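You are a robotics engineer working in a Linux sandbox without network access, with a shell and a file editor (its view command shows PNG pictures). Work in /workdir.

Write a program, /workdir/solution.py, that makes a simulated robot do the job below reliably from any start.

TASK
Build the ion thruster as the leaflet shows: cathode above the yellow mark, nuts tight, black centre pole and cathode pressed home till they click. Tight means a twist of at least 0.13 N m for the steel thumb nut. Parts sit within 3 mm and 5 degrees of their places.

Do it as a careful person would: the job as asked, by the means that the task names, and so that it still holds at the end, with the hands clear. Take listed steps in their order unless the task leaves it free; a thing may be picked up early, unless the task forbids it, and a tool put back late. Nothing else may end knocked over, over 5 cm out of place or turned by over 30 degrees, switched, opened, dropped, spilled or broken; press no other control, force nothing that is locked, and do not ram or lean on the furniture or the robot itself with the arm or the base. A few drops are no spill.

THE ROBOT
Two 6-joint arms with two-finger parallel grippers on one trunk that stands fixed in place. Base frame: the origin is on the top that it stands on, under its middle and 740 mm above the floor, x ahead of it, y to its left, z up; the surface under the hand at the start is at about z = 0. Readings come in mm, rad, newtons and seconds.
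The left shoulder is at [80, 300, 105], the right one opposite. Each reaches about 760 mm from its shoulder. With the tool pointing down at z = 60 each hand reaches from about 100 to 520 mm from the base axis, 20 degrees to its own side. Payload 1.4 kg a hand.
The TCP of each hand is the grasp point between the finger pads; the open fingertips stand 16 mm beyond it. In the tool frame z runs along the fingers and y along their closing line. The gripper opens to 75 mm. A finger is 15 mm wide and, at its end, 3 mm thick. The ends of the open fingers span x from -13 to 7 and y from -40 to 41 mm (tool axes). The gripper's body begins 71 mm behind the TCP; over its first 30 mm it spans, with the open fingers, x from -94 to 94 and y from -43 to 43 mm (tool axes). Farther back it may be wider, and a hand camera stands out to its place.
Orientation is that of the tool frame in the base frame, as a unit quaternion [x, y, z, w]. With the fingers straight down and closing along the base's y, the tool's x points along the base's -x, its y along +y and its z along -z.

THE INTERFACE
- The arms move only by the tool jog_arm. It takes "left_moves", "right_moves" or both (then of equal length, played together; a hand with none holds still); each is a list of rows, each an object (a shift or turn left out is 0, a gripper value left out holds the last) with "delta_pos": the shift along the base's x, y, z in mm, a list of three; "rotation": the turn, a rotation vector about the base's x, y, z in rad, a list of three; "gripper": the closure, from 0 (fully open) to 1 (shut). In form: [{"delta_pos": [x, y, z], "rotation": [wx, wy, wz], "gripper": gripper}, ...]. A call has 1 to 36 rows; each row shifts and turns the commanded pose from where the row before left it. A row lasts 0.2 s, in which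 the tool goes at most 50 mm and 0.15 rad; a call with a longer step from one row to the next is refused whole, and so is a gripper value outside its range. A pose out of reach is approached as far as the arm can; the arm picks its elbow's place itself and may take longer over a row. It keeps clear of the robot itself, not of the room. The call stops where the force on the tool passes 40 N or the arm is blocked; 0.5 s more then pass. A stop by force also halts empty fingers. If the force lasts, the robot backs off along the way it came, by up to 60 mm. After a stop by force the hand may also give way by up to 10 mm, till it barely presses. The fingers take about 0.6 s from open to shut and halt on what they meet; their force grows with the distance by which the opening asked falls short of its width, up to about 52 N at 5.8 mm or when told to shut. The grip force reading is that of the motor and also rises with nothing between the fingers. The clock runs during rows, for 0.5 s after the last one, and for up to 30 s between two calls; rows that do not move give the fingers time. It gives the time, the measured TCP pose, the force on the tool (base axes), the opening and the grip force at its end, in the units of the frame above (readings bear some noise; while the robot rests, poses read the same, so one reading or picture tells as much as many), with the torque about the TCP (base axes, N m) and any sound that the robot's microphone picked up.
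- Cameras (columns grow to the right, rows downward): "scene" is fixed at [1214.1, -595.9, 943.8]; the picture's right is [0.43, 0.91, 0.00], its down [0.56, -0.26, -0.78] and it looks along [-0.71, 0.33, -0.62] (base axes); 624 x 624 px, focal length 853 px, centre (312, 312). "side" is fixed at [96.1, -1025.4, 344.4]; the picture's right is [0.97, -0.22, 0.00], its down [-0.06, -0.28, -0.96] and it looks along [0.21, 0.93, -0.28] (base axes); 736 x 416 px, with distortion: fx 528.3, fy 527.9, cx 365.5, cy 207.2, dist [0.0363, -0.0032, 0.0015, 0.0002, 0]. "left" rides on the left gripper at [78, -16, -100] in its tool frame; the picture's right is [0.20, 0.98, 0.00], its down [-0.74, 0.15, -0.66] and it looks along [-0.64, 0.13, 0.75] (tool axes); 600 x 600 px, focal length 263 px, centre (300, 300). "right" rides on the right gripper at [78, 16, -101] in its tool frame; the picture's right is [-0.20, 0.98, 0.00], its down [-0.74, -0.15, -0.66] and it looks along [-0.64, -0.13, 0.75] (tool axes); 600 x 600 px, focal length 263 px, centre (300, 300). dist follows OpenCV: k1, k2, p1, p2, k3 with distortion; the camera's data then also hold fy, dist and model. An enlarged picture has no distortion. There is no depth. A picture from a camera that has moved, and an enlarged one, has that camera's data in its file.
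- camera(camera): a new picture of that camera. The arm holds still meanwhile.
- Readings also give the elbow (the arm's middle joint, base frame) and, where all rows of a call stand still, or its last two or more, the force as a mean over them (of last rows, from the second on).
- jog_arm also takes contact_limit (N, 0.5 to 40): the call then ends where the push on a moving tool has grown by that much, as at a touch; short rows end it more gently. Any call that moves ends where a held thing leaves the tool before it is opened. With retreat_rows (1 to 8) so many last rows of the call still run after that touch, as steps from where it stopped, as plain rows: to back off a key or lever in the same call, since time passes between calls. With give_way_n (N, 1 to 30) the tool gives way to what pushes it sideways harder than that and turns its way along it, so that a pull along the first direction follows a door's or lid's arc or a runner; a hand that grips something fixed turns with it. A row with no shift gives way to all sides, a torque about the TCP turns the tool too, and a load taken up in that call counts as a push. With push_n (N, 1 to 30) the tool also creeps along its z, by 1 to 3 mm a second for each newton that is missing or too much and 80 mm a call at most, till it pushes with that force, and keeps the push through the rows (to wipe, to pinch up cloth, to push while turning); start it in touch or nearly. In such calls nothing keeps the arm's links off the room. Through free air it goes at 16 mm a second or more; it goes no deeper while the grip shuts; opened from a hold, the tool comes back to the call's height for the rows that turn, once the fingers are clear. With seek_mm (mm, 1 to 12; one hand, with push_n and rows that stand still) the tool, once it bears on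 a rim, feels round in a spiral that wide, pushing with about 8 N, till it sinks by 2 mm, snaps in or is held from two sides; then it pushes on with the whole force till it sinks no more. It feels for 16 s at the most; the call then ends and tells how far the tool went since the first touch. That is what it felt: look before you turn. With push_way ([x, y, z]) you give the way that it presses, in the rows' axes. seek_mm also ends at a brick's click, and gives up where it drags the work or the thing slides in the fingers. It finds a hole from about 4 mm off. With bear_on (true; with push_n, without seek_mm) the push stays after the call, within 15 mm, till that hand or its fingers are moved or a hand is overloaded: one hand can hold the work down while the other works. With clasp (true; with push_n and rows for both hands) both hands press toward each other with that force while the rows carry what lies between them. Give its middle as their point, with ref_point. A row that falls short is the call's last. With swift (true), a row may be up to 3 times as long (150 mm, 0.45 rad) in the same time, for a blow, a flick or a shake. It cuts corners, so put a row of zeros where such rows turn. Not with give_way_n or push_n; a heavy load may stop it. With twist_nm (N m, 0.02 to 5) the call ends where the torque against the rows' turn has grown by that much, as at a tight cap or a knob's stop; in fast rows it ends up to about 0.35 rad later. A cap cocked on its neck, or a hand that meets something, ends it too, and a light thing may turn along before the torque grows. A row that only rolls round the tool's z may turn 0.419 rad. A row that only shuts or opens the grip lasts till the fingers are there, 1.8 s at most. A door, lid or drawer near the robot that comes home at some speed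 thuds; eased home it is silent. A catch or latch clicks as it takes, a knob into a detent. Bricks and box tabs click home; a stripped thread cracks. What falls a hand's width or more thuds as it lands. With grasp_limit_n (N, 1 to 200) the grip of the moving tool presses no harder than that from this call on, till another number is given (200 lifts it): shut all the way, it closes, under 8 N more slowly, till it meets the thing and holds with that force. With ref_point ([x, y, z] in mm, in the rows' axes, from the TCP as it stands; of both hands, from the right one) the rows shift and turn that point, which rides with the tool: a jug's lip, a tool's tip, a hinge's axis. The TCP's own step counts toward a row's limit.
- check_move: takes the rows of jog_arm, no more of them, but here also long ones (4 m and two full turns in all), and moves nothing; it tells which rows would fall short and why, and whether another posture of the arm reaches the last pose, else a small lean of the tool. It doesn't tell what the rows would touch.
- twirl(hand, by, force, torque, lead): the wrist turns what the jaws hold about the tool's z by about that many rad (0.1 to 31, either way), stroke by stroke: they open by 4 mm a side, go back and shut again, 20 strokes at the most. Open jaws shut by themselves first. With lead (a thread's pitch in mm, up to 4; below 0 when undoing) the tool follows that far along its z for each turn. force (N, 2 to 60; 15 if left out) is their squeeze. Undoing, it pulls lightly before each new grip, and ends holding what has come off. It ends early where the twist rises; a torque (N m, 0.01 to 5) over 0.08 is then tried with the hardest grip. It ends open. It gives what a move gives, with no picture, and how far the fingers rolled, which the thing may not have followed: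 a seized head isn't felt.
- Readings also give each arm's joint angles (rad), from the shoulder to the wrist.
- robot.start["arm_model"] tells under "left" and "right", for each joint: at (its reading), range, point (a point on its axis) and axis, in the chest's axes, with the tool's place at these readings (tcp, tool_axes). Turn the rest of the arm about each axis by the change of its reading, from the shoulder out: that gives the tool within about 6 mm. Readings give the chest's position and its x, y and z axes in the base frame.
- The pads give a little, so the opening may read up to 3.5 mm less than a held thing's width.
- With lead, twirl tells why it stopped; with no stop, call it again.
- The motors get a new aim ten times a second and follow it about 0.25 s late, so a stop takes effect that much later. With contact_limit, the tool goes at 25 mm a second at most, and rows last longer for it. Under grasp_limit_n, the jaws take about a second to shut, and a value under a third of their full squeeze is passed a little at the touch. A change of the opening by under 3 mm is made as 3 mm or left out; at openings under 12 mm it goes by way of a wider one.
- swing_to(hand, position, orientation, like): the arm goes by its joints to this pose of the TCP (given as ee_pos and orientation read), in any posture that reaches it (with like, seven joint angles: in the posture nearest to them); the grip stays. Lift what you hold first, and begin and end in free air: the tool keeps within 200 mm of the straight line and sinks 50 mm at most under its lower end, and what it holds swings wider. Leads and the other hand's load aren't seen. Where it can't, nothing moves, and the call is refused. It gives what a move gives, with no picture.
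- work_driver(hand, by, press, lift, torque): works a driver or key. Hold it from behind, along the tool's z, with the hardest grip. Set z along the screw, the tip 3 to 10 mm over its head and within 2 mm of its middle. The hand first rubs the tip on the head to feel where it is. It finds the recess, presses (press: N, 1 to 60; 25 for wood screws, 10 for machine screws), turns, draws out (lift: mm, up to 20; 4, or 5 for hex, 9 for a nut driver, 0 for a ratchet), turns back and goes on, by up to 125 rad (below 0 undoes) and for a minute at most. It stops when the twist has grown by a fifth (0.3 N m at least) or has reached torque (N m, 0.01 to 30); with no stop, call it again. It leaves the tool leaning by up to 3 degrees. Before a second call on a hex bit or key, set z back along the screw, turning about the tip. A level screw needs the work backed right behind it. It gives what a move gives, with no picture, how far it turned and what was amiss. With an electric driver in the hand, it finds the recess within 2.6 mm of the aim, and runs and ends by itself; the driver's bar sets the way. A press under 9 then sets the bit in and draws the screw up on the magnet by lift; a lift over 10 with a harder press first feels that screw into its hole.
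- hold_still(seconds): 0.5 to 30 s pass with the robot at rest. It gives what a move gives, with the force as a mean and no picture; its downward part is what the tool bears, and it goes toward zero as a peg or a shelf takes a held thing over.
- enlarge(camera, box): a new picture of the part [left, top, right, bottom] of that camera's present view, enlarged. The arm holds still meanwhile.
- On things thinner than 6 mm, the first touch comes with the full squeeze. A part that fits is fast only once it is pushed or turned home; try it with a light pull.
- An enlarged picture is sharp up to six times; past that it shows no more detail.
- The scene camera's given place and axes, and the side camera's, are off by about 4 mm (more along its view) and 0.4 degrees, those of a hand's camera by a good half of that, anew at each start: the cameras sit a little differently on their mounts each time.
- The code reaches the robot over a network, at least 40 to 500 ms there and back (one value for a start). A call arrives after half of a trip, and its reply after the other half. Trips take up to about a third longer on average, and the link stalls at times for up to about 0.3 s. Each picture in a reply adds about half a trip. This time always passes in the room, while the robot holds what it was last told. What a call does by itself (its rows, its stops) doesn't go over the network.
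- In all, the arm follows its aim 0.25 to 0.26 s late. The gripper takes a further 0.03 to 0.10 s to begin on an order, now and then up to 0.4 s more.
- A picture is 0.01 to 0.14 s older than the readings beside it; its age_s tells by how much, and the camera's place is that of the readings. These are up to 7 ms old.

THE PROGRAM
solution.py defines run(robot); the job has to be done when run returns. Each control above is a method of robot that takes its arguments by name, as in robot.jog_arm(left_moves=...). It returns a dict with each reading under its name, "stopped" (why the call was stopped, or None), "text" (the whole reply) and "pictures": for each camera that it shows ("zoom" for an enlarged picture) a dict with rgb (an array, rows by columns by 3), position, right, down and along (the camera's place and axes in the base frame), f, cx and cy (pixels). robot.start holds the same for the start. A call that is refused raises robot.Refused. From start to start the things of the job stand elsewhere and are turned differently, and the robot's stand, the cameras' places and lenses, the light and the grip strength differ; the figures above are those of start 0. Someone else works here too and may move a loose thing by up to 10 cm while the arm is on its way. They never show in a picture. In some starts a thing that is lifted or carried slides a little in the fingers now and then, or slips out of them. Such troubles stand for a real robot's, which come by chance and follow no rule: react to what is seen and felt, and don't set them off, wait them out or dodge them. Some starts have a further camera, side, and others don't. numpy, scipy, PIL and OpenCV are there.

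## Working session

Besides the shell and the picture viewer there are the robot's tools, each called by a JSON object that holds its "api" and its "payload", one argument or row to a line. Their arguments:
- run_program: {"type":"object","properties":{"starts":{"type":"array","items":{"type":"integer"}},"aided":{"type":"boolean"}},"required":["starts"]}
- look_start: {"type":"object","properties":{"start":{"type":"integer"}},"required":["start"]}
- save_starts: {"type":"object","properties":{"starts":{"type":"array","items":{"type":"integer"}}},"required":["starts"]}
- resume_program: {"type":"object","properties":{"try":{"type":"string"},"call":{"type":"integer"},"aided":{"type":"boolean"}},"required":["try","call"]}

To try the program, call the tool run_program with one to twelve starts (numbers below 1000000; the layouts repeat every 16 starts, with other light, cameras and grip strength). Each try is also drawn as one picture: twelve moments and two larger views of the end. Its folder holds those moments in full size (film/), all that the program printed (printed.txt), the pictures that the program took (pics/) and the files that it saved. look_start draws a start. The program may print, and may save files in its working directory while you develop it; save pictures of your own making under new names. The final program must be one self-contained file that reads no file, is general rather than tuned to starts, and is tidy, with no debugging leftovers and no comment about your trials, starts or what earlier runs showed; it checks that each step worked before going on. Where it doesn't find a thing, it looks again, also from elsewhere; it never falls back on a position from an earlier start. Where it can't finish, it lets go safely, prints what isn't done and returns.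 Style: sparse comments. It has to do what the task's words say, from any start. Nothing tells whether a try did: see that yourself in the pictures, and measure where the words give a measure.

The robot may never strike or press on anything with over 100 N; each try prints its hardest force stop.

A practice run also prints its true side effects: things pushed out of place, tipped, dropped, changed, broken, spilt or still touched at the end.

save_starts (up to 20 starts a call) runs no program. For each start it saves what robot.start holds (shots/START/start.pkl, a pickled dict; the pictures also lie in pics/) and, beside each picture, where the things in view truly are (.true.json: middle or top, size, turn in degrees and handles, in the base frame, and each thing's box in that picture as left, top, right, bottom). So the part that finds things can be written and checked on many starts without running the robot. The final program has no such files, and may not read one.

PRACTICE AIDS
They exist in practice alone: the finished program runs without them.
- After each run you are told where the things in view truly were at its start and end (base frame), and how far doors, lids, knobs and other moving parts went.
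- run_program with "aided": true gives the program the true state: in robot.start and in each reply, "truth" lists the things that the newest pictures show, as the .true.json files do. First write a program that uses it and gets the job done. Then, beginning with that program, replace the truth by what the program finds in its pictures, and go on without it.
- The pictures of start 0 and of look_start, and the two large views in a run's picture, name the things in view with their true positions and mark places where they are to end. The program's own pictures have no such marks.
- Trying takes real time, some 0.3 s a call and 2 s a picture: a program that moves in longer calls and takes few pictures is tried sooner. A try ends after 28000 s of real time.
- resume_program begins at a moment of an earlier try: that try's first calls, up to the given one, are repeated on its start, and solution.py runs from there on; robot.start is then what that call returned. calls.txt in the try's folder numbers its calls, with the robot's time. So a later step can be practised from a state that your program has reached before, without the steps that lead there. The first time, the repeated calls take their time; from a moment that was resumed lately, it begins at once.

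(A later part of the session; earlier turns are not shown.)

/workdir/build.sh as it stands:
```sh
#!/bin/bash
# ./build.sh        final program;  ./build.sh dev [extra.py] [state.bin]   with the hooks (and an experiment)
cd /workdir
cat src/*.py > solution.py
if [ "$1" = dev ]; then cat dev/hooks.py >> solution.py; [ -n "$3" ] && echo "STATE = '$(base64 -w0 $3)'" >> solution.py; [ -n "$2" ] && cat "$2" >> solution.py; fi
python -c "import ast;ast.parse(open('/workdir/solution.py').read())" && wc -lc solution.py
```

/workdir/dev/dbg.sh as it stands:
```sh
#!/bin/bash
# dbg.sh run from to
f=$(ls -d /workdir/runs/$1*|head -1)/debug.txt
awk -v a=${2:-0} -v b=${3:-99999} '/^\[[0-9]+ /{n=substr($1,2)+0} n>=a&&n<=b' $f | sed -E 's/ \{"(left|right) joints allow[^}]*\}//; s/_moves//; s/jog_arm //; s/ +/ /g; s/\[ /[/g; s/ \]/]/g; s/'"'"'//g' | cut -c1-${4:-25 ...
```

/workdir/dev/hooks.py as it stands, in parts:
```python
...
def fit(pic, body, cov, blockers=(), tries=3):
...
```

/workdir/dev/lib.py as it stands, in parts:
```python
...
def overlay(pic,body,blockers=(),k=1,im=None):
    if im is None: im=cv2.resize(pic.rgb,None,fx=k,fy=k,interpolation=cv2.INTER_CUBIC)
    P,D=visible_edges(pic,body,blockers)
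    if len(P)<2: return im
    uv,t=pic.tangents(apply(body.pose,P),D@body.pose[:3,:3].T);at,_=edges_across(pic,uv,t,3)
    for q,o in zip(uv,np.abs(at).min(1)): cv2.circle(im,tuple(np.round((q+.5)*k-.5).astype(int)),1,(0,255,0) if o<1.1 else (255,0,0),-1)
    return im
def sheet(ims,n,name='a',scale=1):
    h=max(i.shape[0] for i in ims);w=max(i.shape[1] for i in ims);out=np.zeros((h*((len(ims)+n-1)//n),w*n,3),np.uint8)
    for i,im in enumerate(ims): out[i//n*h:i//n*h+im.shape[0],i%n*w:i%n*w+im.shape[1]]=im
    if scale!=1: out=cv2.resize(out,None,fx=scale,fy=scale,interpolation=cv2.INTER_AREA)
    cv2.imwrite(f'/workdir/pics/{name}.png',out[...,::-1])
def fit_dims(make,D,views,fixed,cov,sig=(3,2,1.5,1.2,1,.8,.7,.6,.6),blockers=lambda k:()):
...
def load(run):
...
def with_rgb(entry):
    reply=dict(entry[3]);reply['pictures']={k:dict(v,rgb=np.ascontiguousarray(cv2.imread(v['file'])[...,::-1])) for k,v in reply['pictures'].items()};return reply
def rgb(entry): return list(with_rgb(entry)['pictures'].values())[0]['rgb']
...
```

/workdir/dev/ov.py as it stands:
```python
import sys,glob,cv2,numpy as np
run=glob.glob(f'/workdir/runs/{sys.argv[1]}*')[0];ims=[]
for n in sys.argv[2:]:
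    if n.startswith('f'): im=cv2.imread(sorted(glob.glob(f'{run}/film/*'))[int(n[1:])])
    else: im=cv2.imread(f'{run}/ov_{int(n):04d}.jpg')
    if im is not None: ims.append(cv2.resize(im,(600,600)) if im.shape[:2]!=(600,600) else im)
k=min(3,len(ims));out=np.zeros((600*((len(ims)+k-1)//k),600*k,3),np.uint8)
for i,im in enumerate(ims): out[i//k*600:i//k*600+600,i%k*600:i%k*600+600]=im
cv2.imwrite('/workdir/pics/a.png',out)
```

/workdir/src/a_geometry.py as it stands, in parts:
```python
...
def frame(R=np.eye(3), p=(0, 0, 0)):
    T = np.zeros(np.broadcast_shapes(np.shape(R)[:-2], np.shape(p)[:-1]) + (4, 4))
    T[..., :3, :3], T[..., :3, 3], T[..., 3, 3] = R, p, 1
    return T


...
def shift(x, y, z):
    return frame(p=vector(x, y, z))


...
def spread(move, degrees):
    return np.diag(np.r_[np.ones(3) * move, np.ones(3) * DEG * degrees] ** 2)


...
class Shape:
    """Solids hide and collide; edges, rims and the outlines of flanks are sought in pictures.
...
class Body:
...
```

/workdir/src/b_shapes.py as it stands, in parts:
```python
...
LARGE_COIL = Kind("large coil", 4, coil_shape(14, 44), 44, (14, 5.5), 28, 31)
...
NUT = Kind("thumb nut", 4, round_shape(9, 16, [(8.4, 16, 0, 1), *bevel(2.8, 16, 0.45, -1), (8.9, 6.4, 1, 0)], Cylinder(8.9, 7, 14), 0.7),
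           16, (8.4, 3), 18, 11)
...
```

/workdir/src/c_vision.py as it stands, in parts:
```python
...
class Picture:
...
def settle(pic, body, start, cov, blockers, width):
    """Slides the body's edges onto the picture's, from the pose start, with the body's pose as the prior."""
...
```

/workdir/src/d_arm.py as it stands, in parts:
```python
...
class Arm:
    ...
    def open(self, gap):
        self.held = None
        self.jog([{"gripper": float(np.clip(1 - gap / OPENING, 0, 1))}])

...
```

```bash
cd /workdir && dev/dbg.sh 019 0 410 200 | grep -E "stroke ->|twist|examine ->|TROUBLE|tighten|SAVED" | sed -E 's/\{right: //; s/twist_nm: 0.2, //' | cut -c1-170 | head -34; dev/dbg.sh 019 410 900 200 | grep -E "stroke ->|examine ->|TROUBLE|tighten|SAVED"| awk '{printf "%s ", $0; if (NR%4==0) print ""}' | sed 's/stroke -> //g'; dev/dbg.sh 019 745 900 200 | grep -vE "plan|locate|scan|bring|fetch|let_go|^ |^Trace"
```

```text
[355 473s] examine -> 3.20
[355 473s] tighten seat thumb nut[38. 38. 86.] thumb nut@[38. 39. 96.]
[359 477s] examine -> 3.56
[364 487s] 15, swift: True} [386.9 -138.9 114.] F [2.6 1.4 2.4] M [-0.13 0.19 0.03] gap 16.5 51.6 
[365 489s] stroke -> [4.00, False]
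[368 497s] 15, swift: True} [387. -140.1 113.5] F [1.5 -0.1 2.5] M [-0.08 -0.22 0.04] gap 16.5 52.5 
[369 498s] stroke -> [4.01, False]
[372 506s] 15, swift: True} [387.2 -140.6 113.5] F [0.9 0. 3.4] M [-0.08 0.07 0.04] gap 16.5 51.9 
[373 507s] stroke -> [4.00, False]
[377 517s] 15, swift: True} [387.6 -140.3 113.8] F [2.4 1.9 1.5] M [-0.06 -0.05 0.03] gap 16.5 52.0 
[378 518s] stroke -> [4.01, False]
[381 529s] 15, swift: True} [386.8 -138.3 113.6] F [-0.6 0.8 1.9] M [0.02 0.03 0.07] gap 16.5 51.9 
[382 530s] stroke -> [4.01, False]
[385 540s] 15, swift: True} [387.5 -139.8 113.5] F [0.5 0.6 2.1] M [-0.06 -0.23 0.04] gap 16.8 52.2 
[386 542s] stroke -> [4.00, False]
[389 553s] 15, swift: True} [387.2 -139.5 113.1] F [1.6 0.8 2.1] M [0.03 -0.07 0.06] gap 16.8 51.8 
[390 555s] stroke -> [4.00, False]
[393 565s] 15, swift: True} [387.6 -140. 113.8] F [1.1 0.9 3.8] M [-0.08 -0.18 0.01] gap 16.8 51.8 
[394 566s] stroke -> [3.99, False]
[397 577s] 15, swift: True} [387. -139.1 113.6] F [1. 0.3 2.6] M [0.06 -0.18 -0.02] gap 16.8 51.6 
[398 578s] stroke -> [4.00, False]
[401 587s] 15, swift: True} [384.6 -136.6 111.8] F [0.3 1.5 2.6] M [-0.1 -0.12 -0.13] gap 16.5 52.2 {stopped: row 9 (right hand): the torque grew by the amount asked, sto
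[402 588s] stroke -> [1.82, True]
[405 594s] 9, swift: False} [384.6 -137.7 113.3] F [0.9 1. 3.7] M [0.03 0.03 -0.12] gap 16.5 52.2 {stopped: row 2 (right hand): the torque grew by the amount asked, stopp
[406 596s] stroke -> [0.03, True]
[409 600s] examine -> -0.01
[409 600s] SAVED 409 built
[433 632s] examine -> 3.31 [433 632s] tighten seat thumb nut[-38. 38. 86.] thumb nut@[-38. 39. 97.] [436 635s] examine -> 3.38 [441 644s] [3.82, False] 
[445 654s] [3.82, False] [450 666s] [3.83, False] [454 677s] [3.83, False] [458 687s] [3.82, False] 
[462 697s] [3.83, False] [466 708s] [3.83, False] [470 719s] [3.83, False] [474 729s] [3.83, False] 
[479 741s] [3.56, True] [483 748s] [0.10, True] [486 751s] examine -> -0.70 [486 751s] SAVED 486 built 
[511 790s] examine -> 3.86 [511 790s] tighten seat thumb nut[-38. -38. 86.] thumb nut@[-37. -37. 97.] [516 800s] examine -> 3.29 [522 811s] [4.01, False] 
[526 821s] [3.99, False] [531 831s] [4.01, False] [535 841s] [4.00, False] [539 852s] [4.01, False] 
[543 862s] [4.01, False] [547 873s] [4.00, False] [551 885s] [3.99, False] [555 897s] [4.01, False] 
[559 906s] [2.02, True] [563 913s] [0.16, True] [566 916s] examine -> -0.63 [566 916s] SAVED 566 built 
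[591 947s] examine -> 4.42 [591 947s] tighten seat thumb nut[38. -38. 86.] thumb nut@[38. -37. 98.] [595 951s] examine -> 3.49 [600 962s] [4.00, False] 
[604 973s] [4.00, False] [608 982s] [4.00, False] [612 993s] [4.00, False] [616 1003s] [4.00, False] 
[620 1013s] [4.00, False] [624 1024s] [4.00, False] [628 1036s] [3.99, False] [632 1048s] [4.00, False] 
[636 1058s] [2.05, True] [640 1065s] [0.18, True] [643 1068s] examine -> -1.41 [643 1068s] SAVED 643 built 
[655 1084s] bring TROUBLE the cathode slipped out of the fingers [655 1084s] mount TROUBLE the cathode slipped out of the fingers [774 1270s] press TROUBLE the cathode did not click [774 1270s] mount TROUBLE the cathode did not click 
[746 1216s] fit inspect match cathode 0.90/207 [-2. -3.23 -0.11 1.59 -2.53 0.] at [286.1 -526.6 9.] f=1579
[747 1223s] {right: 13} [263.9 -580.8 151.8] F [-1. 1.1 -0.6] M [0.03 0. 0.03] gap 75.1 0.1 
[748 1224s] fit recheck match cathode 0.62/207 [0.8 -2.38 -1.15 3.57 -0.34 0.] at [287.8 -526.1 10.6] f=263
[749 1225s] fit inspect match cathode 0.88/235 [0.61 0.02 -0.71 0.44 -1.17 0.] at [286. -525.8 9.] f=1489
[749 1225s] grasp right cathode@[276. -550. 8.] [-11.8 0. 41.1 0. 100. 0.] opt(cost=1.06 above=[-1.07 0.51 1.51 1.23 -0.08 0.91] gap=28.00)
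[749 1225s] descend right opt(cost=1.06 above=[-1.07 0.51 1.51 1.23 -0.08 0.91] gap=28.00)
[750 1226s] {right: 1} [264.7 -581.4 151.6] F [-0.2 1.3 0.] M [-0.02 0.02 -0.06] gap 28.4 0.1 
[751 1227s] {right: 4} [264.8 -577.8 50.2] F [-0.4 0.9 -0.2] M [0. 0.06 0.02] gap 28.4 0.0 
[752 1228s] fit inspect match cathode 0.95/218 [-0.87 -1.91 -0.03 -0.03 -0.01 0.] at [284.2 -525. 9.3] f=1233
[753 1229s] {right: 3, contact_limit: 12} [263.6 -574.9 25.2] F [1. -1.2 0.8] M [-0.03 0. 0.] gap 28.4 0.0 
[754 1230s] fit inspect match cathode 0.88/235 [-0.63 0.11 -0.42 -0.14 0.33 0.] at [284.4 -524.7 9.5] f=1178
[755 1230s] {right: 1, contact_limit: 12} [263.1 -575.8 20.] F [0.2 -0.8 0.1] M [0.03 0. -0.02] gap 28.4 0.0 
[756 1231s] {right: 1, grasp_limit_n: 50} [263.2 -575.8 19.8] F [0.4 0.1 0.6] M [0.01 0. -0.02] gap 12.8 52.1 
[757 1233s] {right: 3} [262.9 -574.4 47.7] F [1.3 0. -0.1] M [-0.01 -0.01 -0.01] gap 12.8 51.6 
[758 1233s] {right: 1} [263.7 -576.4 50.5] F [-0.2 1.1 0.2] M [-0.03 -0.06 0.01] gap 12.5 51.8 
[759 1241s] {right: 29} [298.3 -170. 264.3] F [-0.5 0.1 -0.5] M [-0.03 0.07 -0.01] gap 12.5 52.1 
[761 1244s] {right: 5} [329.9 -145.5 172.7] F [-0.3 -1.3 -0.1] M [0.02 0.02 0.03] gap 12.5 51.8 
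[761 1244s] insert
[762 1245s] {right: 2, contact_limit: 12} [330.1 -146.7 164.6] F [0. 1. 0.4] M [0.01 0.02 -0.01] gap 12.5 52.5 
[763 1246s] fit sight_thruster measure thruster 0.51/297 [-0.18 -2.2 -0.57 -0.45 0.77 0.06] at [344.3 -104.7 -0.6] f=699
[763 1246s] fit look check_hold cathode 0.71/155 [-0.31 0.1 -0.02 0.08 0.39 0.04] at [347.9 -144.7 108.6] f=699
[763 1246s] MISS True [1.17 -0.52 18.88 -0.42 0.38 0.24]
[764 1247s] {right: 2, contact_limit: 12} [329.3 -146.6 163.1] F [1.5 0.2 0.4] M [0. 0.02 0.02] gap 12.5 52.6 
[765 1248s] fit sight_thruster measure thruster 0.51/329 [0.29 -0.3 0.03 0.22 0.24 -0.09] at [346.2 -105.1 0.] f=699
[765 1248s] fit look check_hold cathode 0.68/141 [0.03 -0. 0.03 0.05 0.02 0.02] at [347.4 -144.4 107.1] f=699
[765 1248s] MISS True [0.98 -0.12 17.42 -0.42 0.34 -0.25]
[766 1249s] {right: 2, contact_limit: 12} [327.5 -147.9 164.8] F [-0.2 -0.2 -0.2] M [-0.04 0.04 0.] gap 12.5 51.7 
[767 1250s] fit sight_thruster measure thruster 0.54/313 [-0.03 -0.39 0.04 -0.29 0.37 -0.21] at [346. -104.8 0.] f=699
[767 1250s] fit look check_hold cathode 0.70/168 [-0.1 0.07 -0.05 0.13 0.07 0.06] at [345.9 -144.7 109.] f=699
[767 1250s] MISS True [-0.92 0.05 19.12 0.03 0.06 0.42]
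[768 1252s] {right: 2, contact_limit: 12} [328.2 -147.2 164.1] F [0.5 0.3 0.1] M [-0.05 0.01 0.02] gap 12.5 52.1 
[769 1253s] fit sight_thruster measure thruster 0.50/309 [-0.62 -0.86 -0.17 0.09 0.08 0.07] at [345.5 -104.2 -0.2] f=699
[769 1253s] fit look check_hold cathode 0.73/145 [-0.16 0.02 -0.01 0.04 0.17 0.02] at [347.4 -144.7 108.1] f=699
[769 1253s] MISS True [0.19 -0.36 18.57 0.15 0.14 -0.19]
[770 1255s] {right: 4, contact_limit: 8} [328.3 -146.9 158.6] F [0.7 0.4 0.] M [0. -0.03 -0.01] gap 12.5 52.0 
[771 1258s] {right: 3, contact_limit: 8} [328.6 -146.6 147.5] F [0. -1. 0.4] M [0. -0.03 -0.01] gap 12.5 52.0 
[771 1258s] press
[772 1263s] {right: 8, push_n: 12, push_way: [0, 0, -1]} [331.6 -146. 140.4] F [-25.2 -12.7 9.5] M [-0.07 -0.13 -0.01] gap 12.8 51.9 
[773 1268s] {right: 8, push_n: 22, push_way: [0, 0, -1]} [336.4 -143.8 134.2] F [-18.3 -8.8 8.7] M [-0.31 -0.2 -0.06] gap 12.8 51.8 {right hand out of reach, approached as far as the arm can: row 8 (r
[774 1270s] {right: 8, push_n: 30, push_way: [0, 0, -1]} [336.9 -143.6 133.7] F [-29.2 -13.9 12.6] M [-0.27 -0.24 0.02] gap 12.8 51.6 {right hand out of reach, approached as far as the arm can: row 1 
[774 1270s] press TROUBLE the cathode did not click
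[774 1270s] mount TROUBLE the cathode did not click
[774 1270s] Traceback (most recent call last):
<run_path>.Trouble: the cathode did not click
```

```bash
cd /workdir/dev && python - <<'E'
from lib import *
L={e[0]:e for e in load('019_start0')}
for n in (769,770,771,772,773,774):
    r=L[n][3]
    if 'right_ee_pos' in r:
        T=frame(Rotation.from_quat(r['right_orientation']).as_matrix(),r['right_ee_pos'])
        print(n,r['right_joint angles'],T[:3,2],r.get('right_mean force'))
print(L[773][3]['text'][:420])
E
cd ..; dev/dbg.sh 019 643 748 170 | grep -E "scan|TROUBLE|grasp |plan ->|locate|inspect match cathode|stopped|heard" | cut -c1-200 | head -60; python dev/ov.py 019 765 769 f10 f11
```

```text
picture count differs 90 89
770 [0.674, -0.78, 0.0, 2.857, -0.401, 1.885, 0.096] [ 0.93  0.35 -0.1 ] None
771 [0.674, -0.752, 0.0, 2.892, -0.461, 1.887, 0.098] [ 0.93  0.35 -0.1 ] None
772 [0.675, -0.682, 0.0, 2.971, -0.675, 1.894, 0.082] [ 0.94  0.35 -0.04] [-16.65, -7.76, 8.07]
773 [0.674, -0.487, 0.0, 3.061, -1.065, 1.894, 0.063] [0.94 0.34 0.06] [-25.62, -11.23, 11.78]
774 [0.674, -0.471, 0.0, 3.063, -1.087, 1.894, 0.059] [0.94 0.34 0.06] None
time_s: 1233.7
left_ee_pos: [189.4, 476.6, 165.4]
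left_orientation: [-0.459, 0.889, 0.006, -0.003]
left_force: [0.3, 0.8, 0.4]
left_mean force: [0.22, 0.62, 0.29]
left_ft_torque: [-0.01, 0.06, -0.01]
left_finger_gap: 75.1
left_grasp_force: 0.0
left_joint angles: [-0.932, -0.024, 0.0, 1.689, 1.478, 1.585, 0.021]
left_elbow: [68.1, 311.1, 368.9]
right_ee_pos: [336.4, -143.8, 134.2]
right_orientation: [-0.091, 0.68, 0.1
[643 1068s] locate cathode
[643 1068s] locate -> [cathode@[299. -542. 8.]]
[643 1070s] plan -> opt(cost=1.64 arm=right above=[-0.99 0.38 1.68 1.05 -0.02 1.07] part=cathode@[299. -542. 8.] goal=site[347. -144. 90.])
[646 1075s] fit inspect match cathode 0.92/235 [0.06 0.69 0.32 0.65 -0.06 -0.] at [310.1 -518.2 8.1] f=1435
[646 1076s] scan 1.0s + [] - []
[646 1076s] grasp right cathode@[299. -542. 8.] [-12. 0. 39.4 0. 92. 0.] opt(cost=0.50 above=[-0.98 0.38 1.68 1.05 -0.02 1.06] gap=28.00)
[649 1078s] fit inspect match cathode 0.88/235 [-0.86 -0.58 -0.16 -0.08 0.33 -0.] at [309.6 -517.8 8.8] f=1214
[651 1080s] fit inspect match cathode 0.90/231 [-0.02 0.35 -0.81 -0.25 -0. 0.] at [310.2 -517.2 8.6] f=1214
[655 1084s] {right: 31} [292.1 -568.4 78.9] F [0.3 -2.2 -0.1] M [-0.01 0.04 0.03] gap 0.0 39.7 {stopped: row 2 (right hand): the held thing left the tool, stopped in row 
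[655 1084s] bring TROUBLE the cathode slipped out of the fingers
[655 1084s] mount TROUBLE the cathode slipped out of the fingers
[655 1084s] locate cathode
[658 1090s] scan 0.3s + [] - []
[661 1093s] scan 0.3s + [] - []
[664 1095s] scan 0.3s + [] - []
[667 1099s] scan 0.4s + [] - []
[670 1102s] scan 0.4s + [] - []
[674 1110s] scan 0.3s + [] - []
[678 1118s] scan 0.4s + [] - []
[682 1126s] scan 0.3s + [] - []
[686 1134s] scan 0.3s + [] - []
[689 1138s] scan 0.3s + [] - []
[693 1147s] scan 0.4s + [] - []
[697 1155s] scan 0.4s + [] - []
[701 1160s] fit inspect match cathode 0.14/233 [-0.81 -1.05 -5.02 -0.82 2.68 0.] at [785.1 -430.8 11.6] f=1579
[701 1160s] fit inspect match cathode 0.14/235 [4.33 -0.39 -0.29 -2.1 10.41 0.04] at [781.5 -436.2 14.1] f=1579
[702 1160s] fit inspect match cathode 0.34/225 [19.63 -3.92 15.52 -1.62 13.99 -0.19] at [776. -457.2 21.1] f=1579
[702 1160s] fit inspect match cathode 0.30/222 [15.35 -3.5 16.87 -1.43 18.09 -0.27] at [779.2 -455. 18.8] f=1579
[702 1160s] scan 2.1s + [] - []
[705 1164s] scan 0.4s + [] - []
[710 1171s] fit inspect match cathode 0.31/111 [-1.67 9.52 1.56 0.14 2.71 -0.03] at [768.7 411.8 12.6] f=1579
[710 1171s] fit inspect match cathode 0.09/151 [2.07 3.77 7.24 -8.52 4.42 -0.07] at [766.8 408.9 20.9] f=1579
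[710 1171s] scan 1.4s + [] - []
[713 1174s] scan 0.4s + [] - []
[717 1180s] scan 0.5s + [] - []
[720 1183s] scan 0.3s + [] - []
[723 1187s] scan 0.3s + [] - []
[727 1194s] scan 0.3s + [] - []
[732 1201s] fit inspect match cathode 0.29/177 [-3.51 1.17 -0.91 1.92 4.56 0.06] at [780.7 444.3 4.6] f=1579
[732 1201s] fit inspect match cathode 0.30/153 [0.23 1.59 7.2 2.97 -1.68 -0.04] at [776.4 436.9 7.1] f=1579
[733 1202s] fit inspect match cathode 0.26/225 [1.74 0.71 1.69 0.98 -4.01 -0.02] at [769.1 408.6 11.] f=1579
[733 1202s] fit inspect match cathode 0.26/225 [-1.07 1.3 -2.33 0.91 -4.31 -0.02] at [770.3 403.9 10.5] f=1579
[733 1202s] scan 2.3s + [] - []
[738 1208s] fit inspect match cathode 0.21/232 [-0.7 -0.17 1.47 -0.45 -0.43 0.01] at [90.7 -792.2 7.1] f=1579
[738 1208s] fit inspect match cathode 0.20/234 [-1.97 -0.04 1.58 -0.37 9.18 0.02] at [91. -793.1 6.3] f=1579
[739 1209s] fit inspect match cathode 0.19/235 [-3.27 -0.05 4.69 -0.5 0.58 0.] at [94.3 -792.1 7.] f=1579
[739 1209s] fit inspect match cathode 0.23/222 [-2.95 0.35 8.62 -0.27 -2.15 0.02] at [90.3 -791.9 7.] f=1579
[739 1209s] scan 2.2s + [] - []
[742 1212s] scan 0.4s + [] - []
[746 1216s] fit inspect match cathode 0.90/207 [-2. -3.23 -0.11 1.59 -2.53 0.] at [286.1 -526.6 9.] f=1579
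[746 1216s] scan 1.6s + [cathode@[276. -550. 8.] 0.90] - []
[746 1216s] locate -> [cathode@[276. -550. 8.]]
[746 1220s] plan -> opt(cost=1.85 arm=right above=[-1.07 0.5 1.53 1.22 -0.08 0.93] part=cathode@[276. -550. 8.] goal=site[347. -145. 90.])
```

View /workdir/pics/a.png

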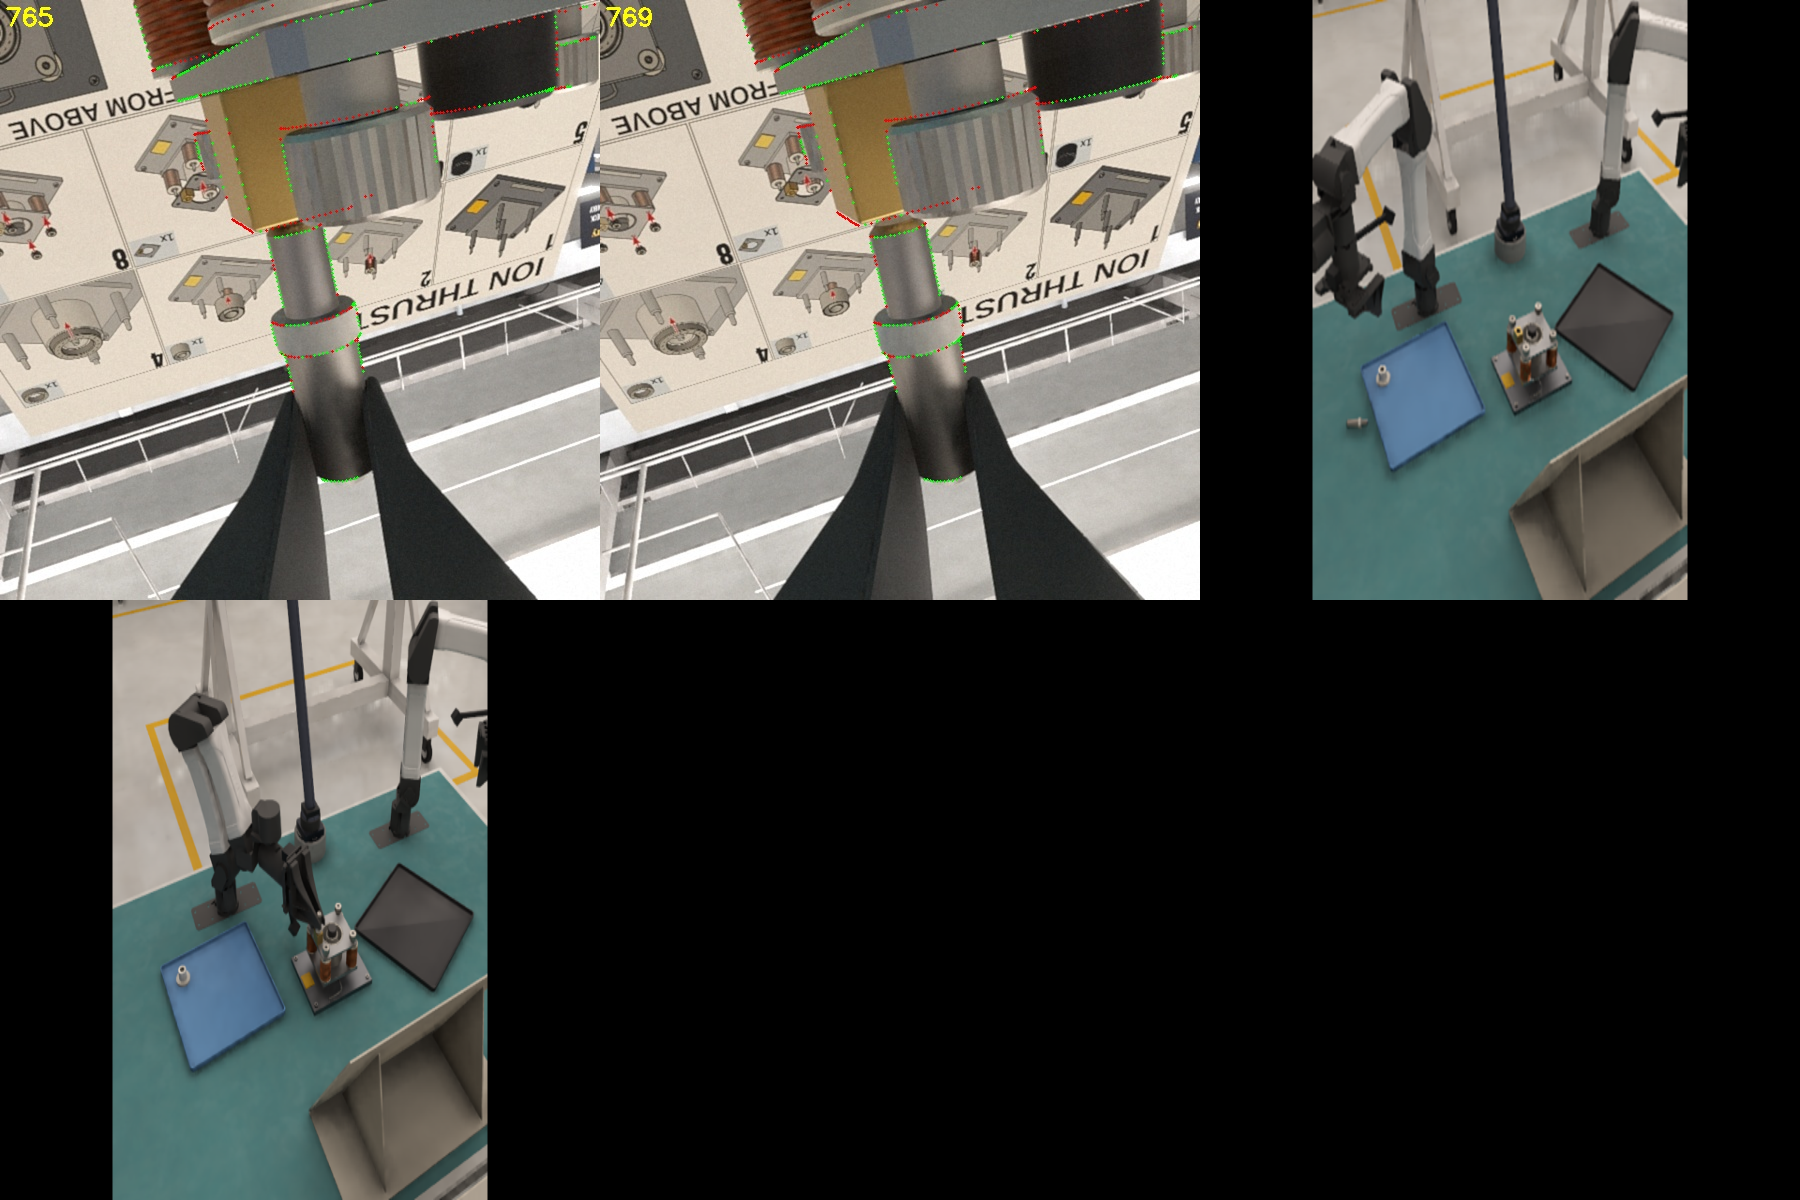

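```bash
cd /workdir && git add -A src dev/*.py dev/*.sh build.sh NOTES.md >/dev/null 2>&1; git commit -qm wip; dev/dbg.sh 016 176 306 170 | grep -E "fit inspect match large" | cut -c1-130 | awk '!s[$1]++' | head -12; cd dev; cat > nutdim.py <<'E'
from lib import *
import re
C=Cylinder
def views(run,name,ns,shape):
    L={e[0]:e for e in load(run)};txt=open(f'/workdir/runs/{run}/debug.txt').read();V=[]
    for n in ns:
        m=re.findall(rf'\[{n} .*{name} .* at \[(.*?)\]',txt)[0];p=np.array(m.split(),float)
        pic=Picture(with_rgb(L[n])['pictures']['zoom'])
        fs=[fit(pic,Body(shape,shift(p[0]+dx,p[1]+dy,p[2])),spread(5,3),tries=3) for dx in(-12,0,12) for dy in(-12,0,12)];f=max(fs,key=lambda f:f.score*(f.count>100));V.append((pic,f.pose))
    return V
def coil(R,H,c,t,ri,ci,rw,b,tb): return Shape([C(rw,0,H-2),C(R,H-t,H-1)],rims=[(R-c,H,0,1),(R,H-t,1,0),(ri+ci,H,0,1),(ri,H-ci,-1,1),(R,b,1,0),(R,tb,1,0)],flanks=[C(rw,3,H-3)],step=.7)
D=dict(R=14,H=44,c=.3,t=1.8,ri=5.3,ci=1,rw=13.75,b=.25,tb=1.7)
txt=open('/workdir/runs/016_start0/debug.txt').read()
ns=sorted({int(n) for n in re.findall(r'\[(\d+) .*inspect match large coil .* f=1[23]\d\d',txt)})[:8];print(ns)
V=views('016_start0','large coil',ns,coil(**D));sh,ps=fit_dims(coil,D,V,['H'],spread(2,1))
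ims=[overlay(V[k][0],Body(sh,ps[k])) for k in range(3)]
def nut(R,H,rt,ri,ci,b,rb): return Shape([C(R-.3,6,H-2)],rims=[(rt,H,0,1),(ri+ci,H,0,1),(ri,H-ci,-1,1),(rb,b,1,0)],flanks=[C(R,7,H-2)],step=.4)
D=dict(R=8.9,H=16,rt=8.4,ri=2.8,ci=.45,b=6.4,rb=8.9)
V=views('016_start0','thumb nut',(339,341,347,350),nut(**D));sh,ps=fit_dims(nut,D,V,['H','R'],spread(2,1))
print([ (inv(v[0].pose)@p)[2,3] for v,p in zip(V,ps)],[ (inv(v[0].pose)@v[1])[2,3] for v in V])
L={e[0]:e for e in load('019_start0')}
ims+=[overlay(V[k][0],Body(sh,ps[k])) for k in (1,2)]+[cv2.resize(rgb(L[769])[:300,200:500],(600,600))]
sheet(ims,3)
E
python nutdim.py
```

```text
[181 296s] fit inspect match large coil 0.60/275 [2.06 0.08 -0.17 -0.05 -0.93 0.] at [371.7 103.7 3.8] f=1294
[183 297s] fit inspect match large coil 0.62/273 [0.43 -1.35 0.14 0.07 0.06 -0.] at [372.9 103. 4.] f=1316
[204 324s] fit inspect match large coil 0.71/277 [1.48 0.72 -1.24 0.96 -0.55 0.] at [423.8 168.5 2.8] f=1025
[205 326s] fit inspect match large coil 0.92/277 [-0.03 -0.83 0.76 0.98 0.26 0.] at [386.8 239.4 4.] f=1178
[208 328s] fit inspect match large coil 0.88/273 [-0.64 -1.86 -0.28 0.03 -0.1 0.] at [424.9 167. 3.7] f=1161
[212 331s] fit inspect match large coil 0.89/272 [-0.6 -0.1 -0.71 -0.02 0.04 -0.] at [424.6 166.4 3.1] f=1233
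[238 367s] fit inspect match large coil 0.72/277 [2.17 -3.27 -0.64 -0.15 -0.97 0.] at [305.5 233.6 3.5] f=1096
[239 368s] fit inspect match large coil 0.88/278 [-0.13 -2.21 -0.15 -0.47 -0.25 -0.] at [386.7 237.1 3.8] f=1579
[242 371s] fit inspect match large coil 0.71/275 [0.82 -0.61 -1.24 0.19 -0.85 0.] at [305.5 233.2 2.8] f=1253
[244 373s] fit inspect match large coil 0.91/273 [-0.09 0.65 0.31 -0.11 0.7 0.] at [305.2 234. 3.6] f=1233
[266 409s] fit inspect match large coil 0.85/269 [1.69 0.95 0.14 0.27 -0.8 0.] at [386.5 237.1 4.1] f=1410
[268 410s] fit inspect match large coil 0.76/272 [0.67 0.53 -0.85 0.16 -0.08 0.] at [387. 237.4 3.1] f=1338
[175, 181, 183, 212, 242, 244, 268, 287]
{'R': 14.39, 'H': 44.0, 'c': -0.03, 't': 1.6, 'ri': 5.55, 'ci': 0.99, 'rw': 14.21, 'b': 0.59, 'tb': 1.66} [0.89 0.9  0.84 0.55 0.87 0.84 0.81 0.86]
{'R': 8.9, 'H': 16.0, 'rt': 8.27, 'ri': 2.76, 'ci': 0.44, 'b': 6.5, 'rb': 8.66} [0.77 0.79 0.77 0.74]
[np.float64(170.4779412907786), np.float64(151.34704099155732), np.float64(146.5132649736229), np.float64(146.148970693717)] [np.float64(173.77916369445416), np.float64(153.2094018191465), np.float64(148.68771728311265), np.float64(148.6834235096265)]
picture count differs 90 89bash: git: command not found
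```

View /workdir/pics/a.png

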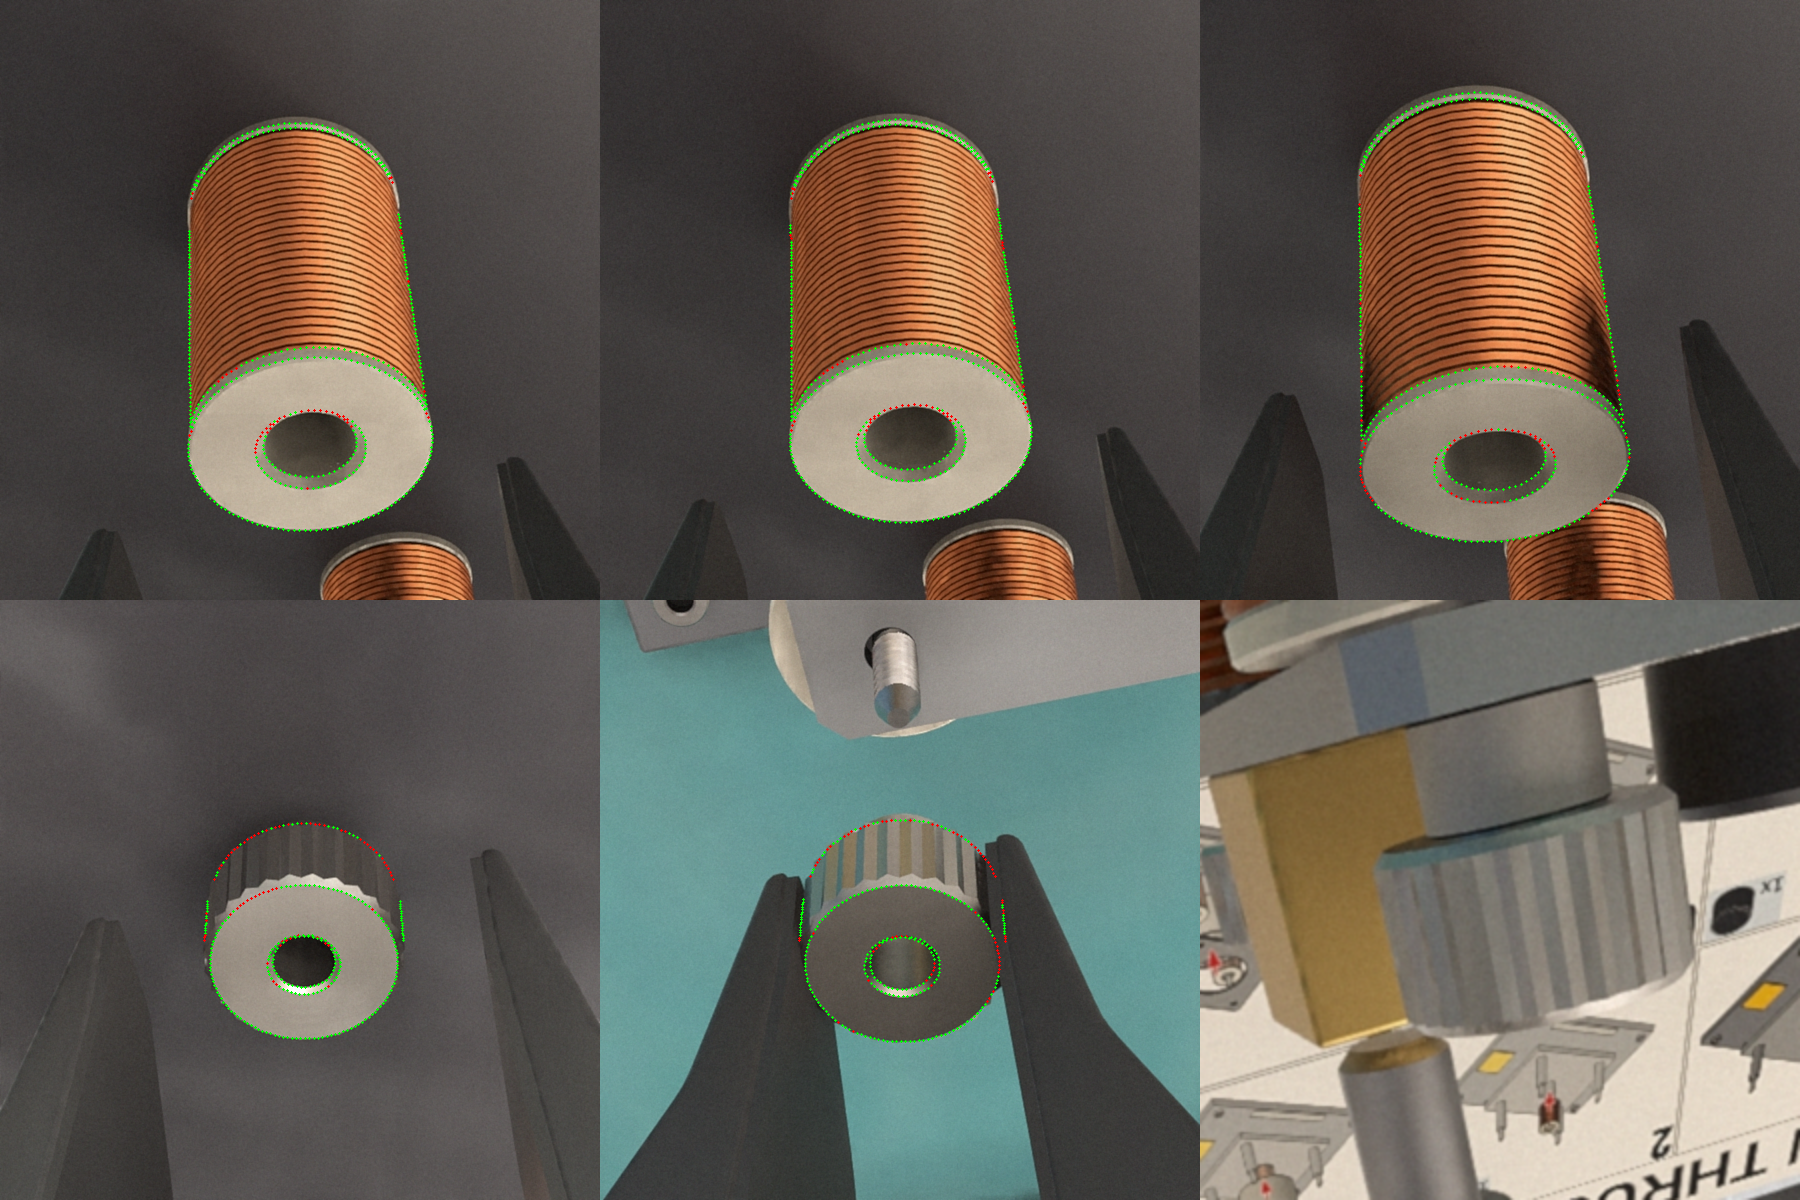

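```bash
cd /workdir/dev && cat > jit.py <<'E'
from lib import *
import re
run='016_start0'
L={e[0]:e for e in load(run)};txt=open(f'/workdir/runs/{run}/debug.txt').read()
for name,kind,ns in (('large coil',LARGE_COIL,(175,181,183,204,238,242,268)),('thumb nut',NUT,(339,341))):
  for n in ns:
    p=np.array(re.findall(rf'\[{n} .*{name} .* at \[(.*?)\]',txt)[0].split(),float)
    pic=Picture(with_rgb(L[n])['pictures']['zoom'])
    fs=[fit(pic,Body(kind.shape,shift(p[0]+dx,p[1]+dy,p[2])),spread(5,3),tries=3) for dx in(-12,0,12) for dy in(-12,0,12)];f=min([f for f in fs if f.score>.55],key=lambda f:f.score)
    body=Body(kind.shape,f.pose);cov=spread(2.5,[1,1,4]);out=[]
    ray=body.middle-pic.eye
    for s in (-.03,-.02,-.01,.01,.02,.03):
        g=settle(pic,body,shift(*(s*ray))@f.pose,cov,(),2.0);out.append(g.score)
    for s in (-1,1):
        g=settle(pic,body,shift(0,0,s)@f.pose,cov,(),2.0);out.append(g.score)
    print(n,round(f.score,2),round(max(f.score for f in fs),2),np.array(out))
E
python jit.py
```

```text
175 0.61 0.88 [0.88 0.87 0.87 0.63 0.62 0.63 0.73 0.51]
181 0.59 0.86 [0.84 0.87 0.86 0.6  0.59 0.62 0.73 0.49]
183 0.62 0.88 [0.88 0.88 0.87 0.62 0.62 0.64 0.85 0.46]
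204 0.71 0.87 [0.86 0.86 0.87 0.71 0.71 0.71 0.75 0.71]
238 0.7 0.82 [0.82 0.81 0.82 0.72 0.72 0.71 0.75 0.72]
242 0.62 0.9 [0.88 0.88 0.74 0.74 0.74 0.75 0.64 0.74]
268 0.73 0.76 [0.88 0.87 0.76 0.76 0.75 0.74 0.88 0.75]
339 0.7 0.71 [0.71 0.7  0.72 0.71 0.7  0.7  0.71 0.72]
341 0.73 0.73 [0.73 0.74 0.74 0.72 0.73 0.72 0.58 0.73]
```

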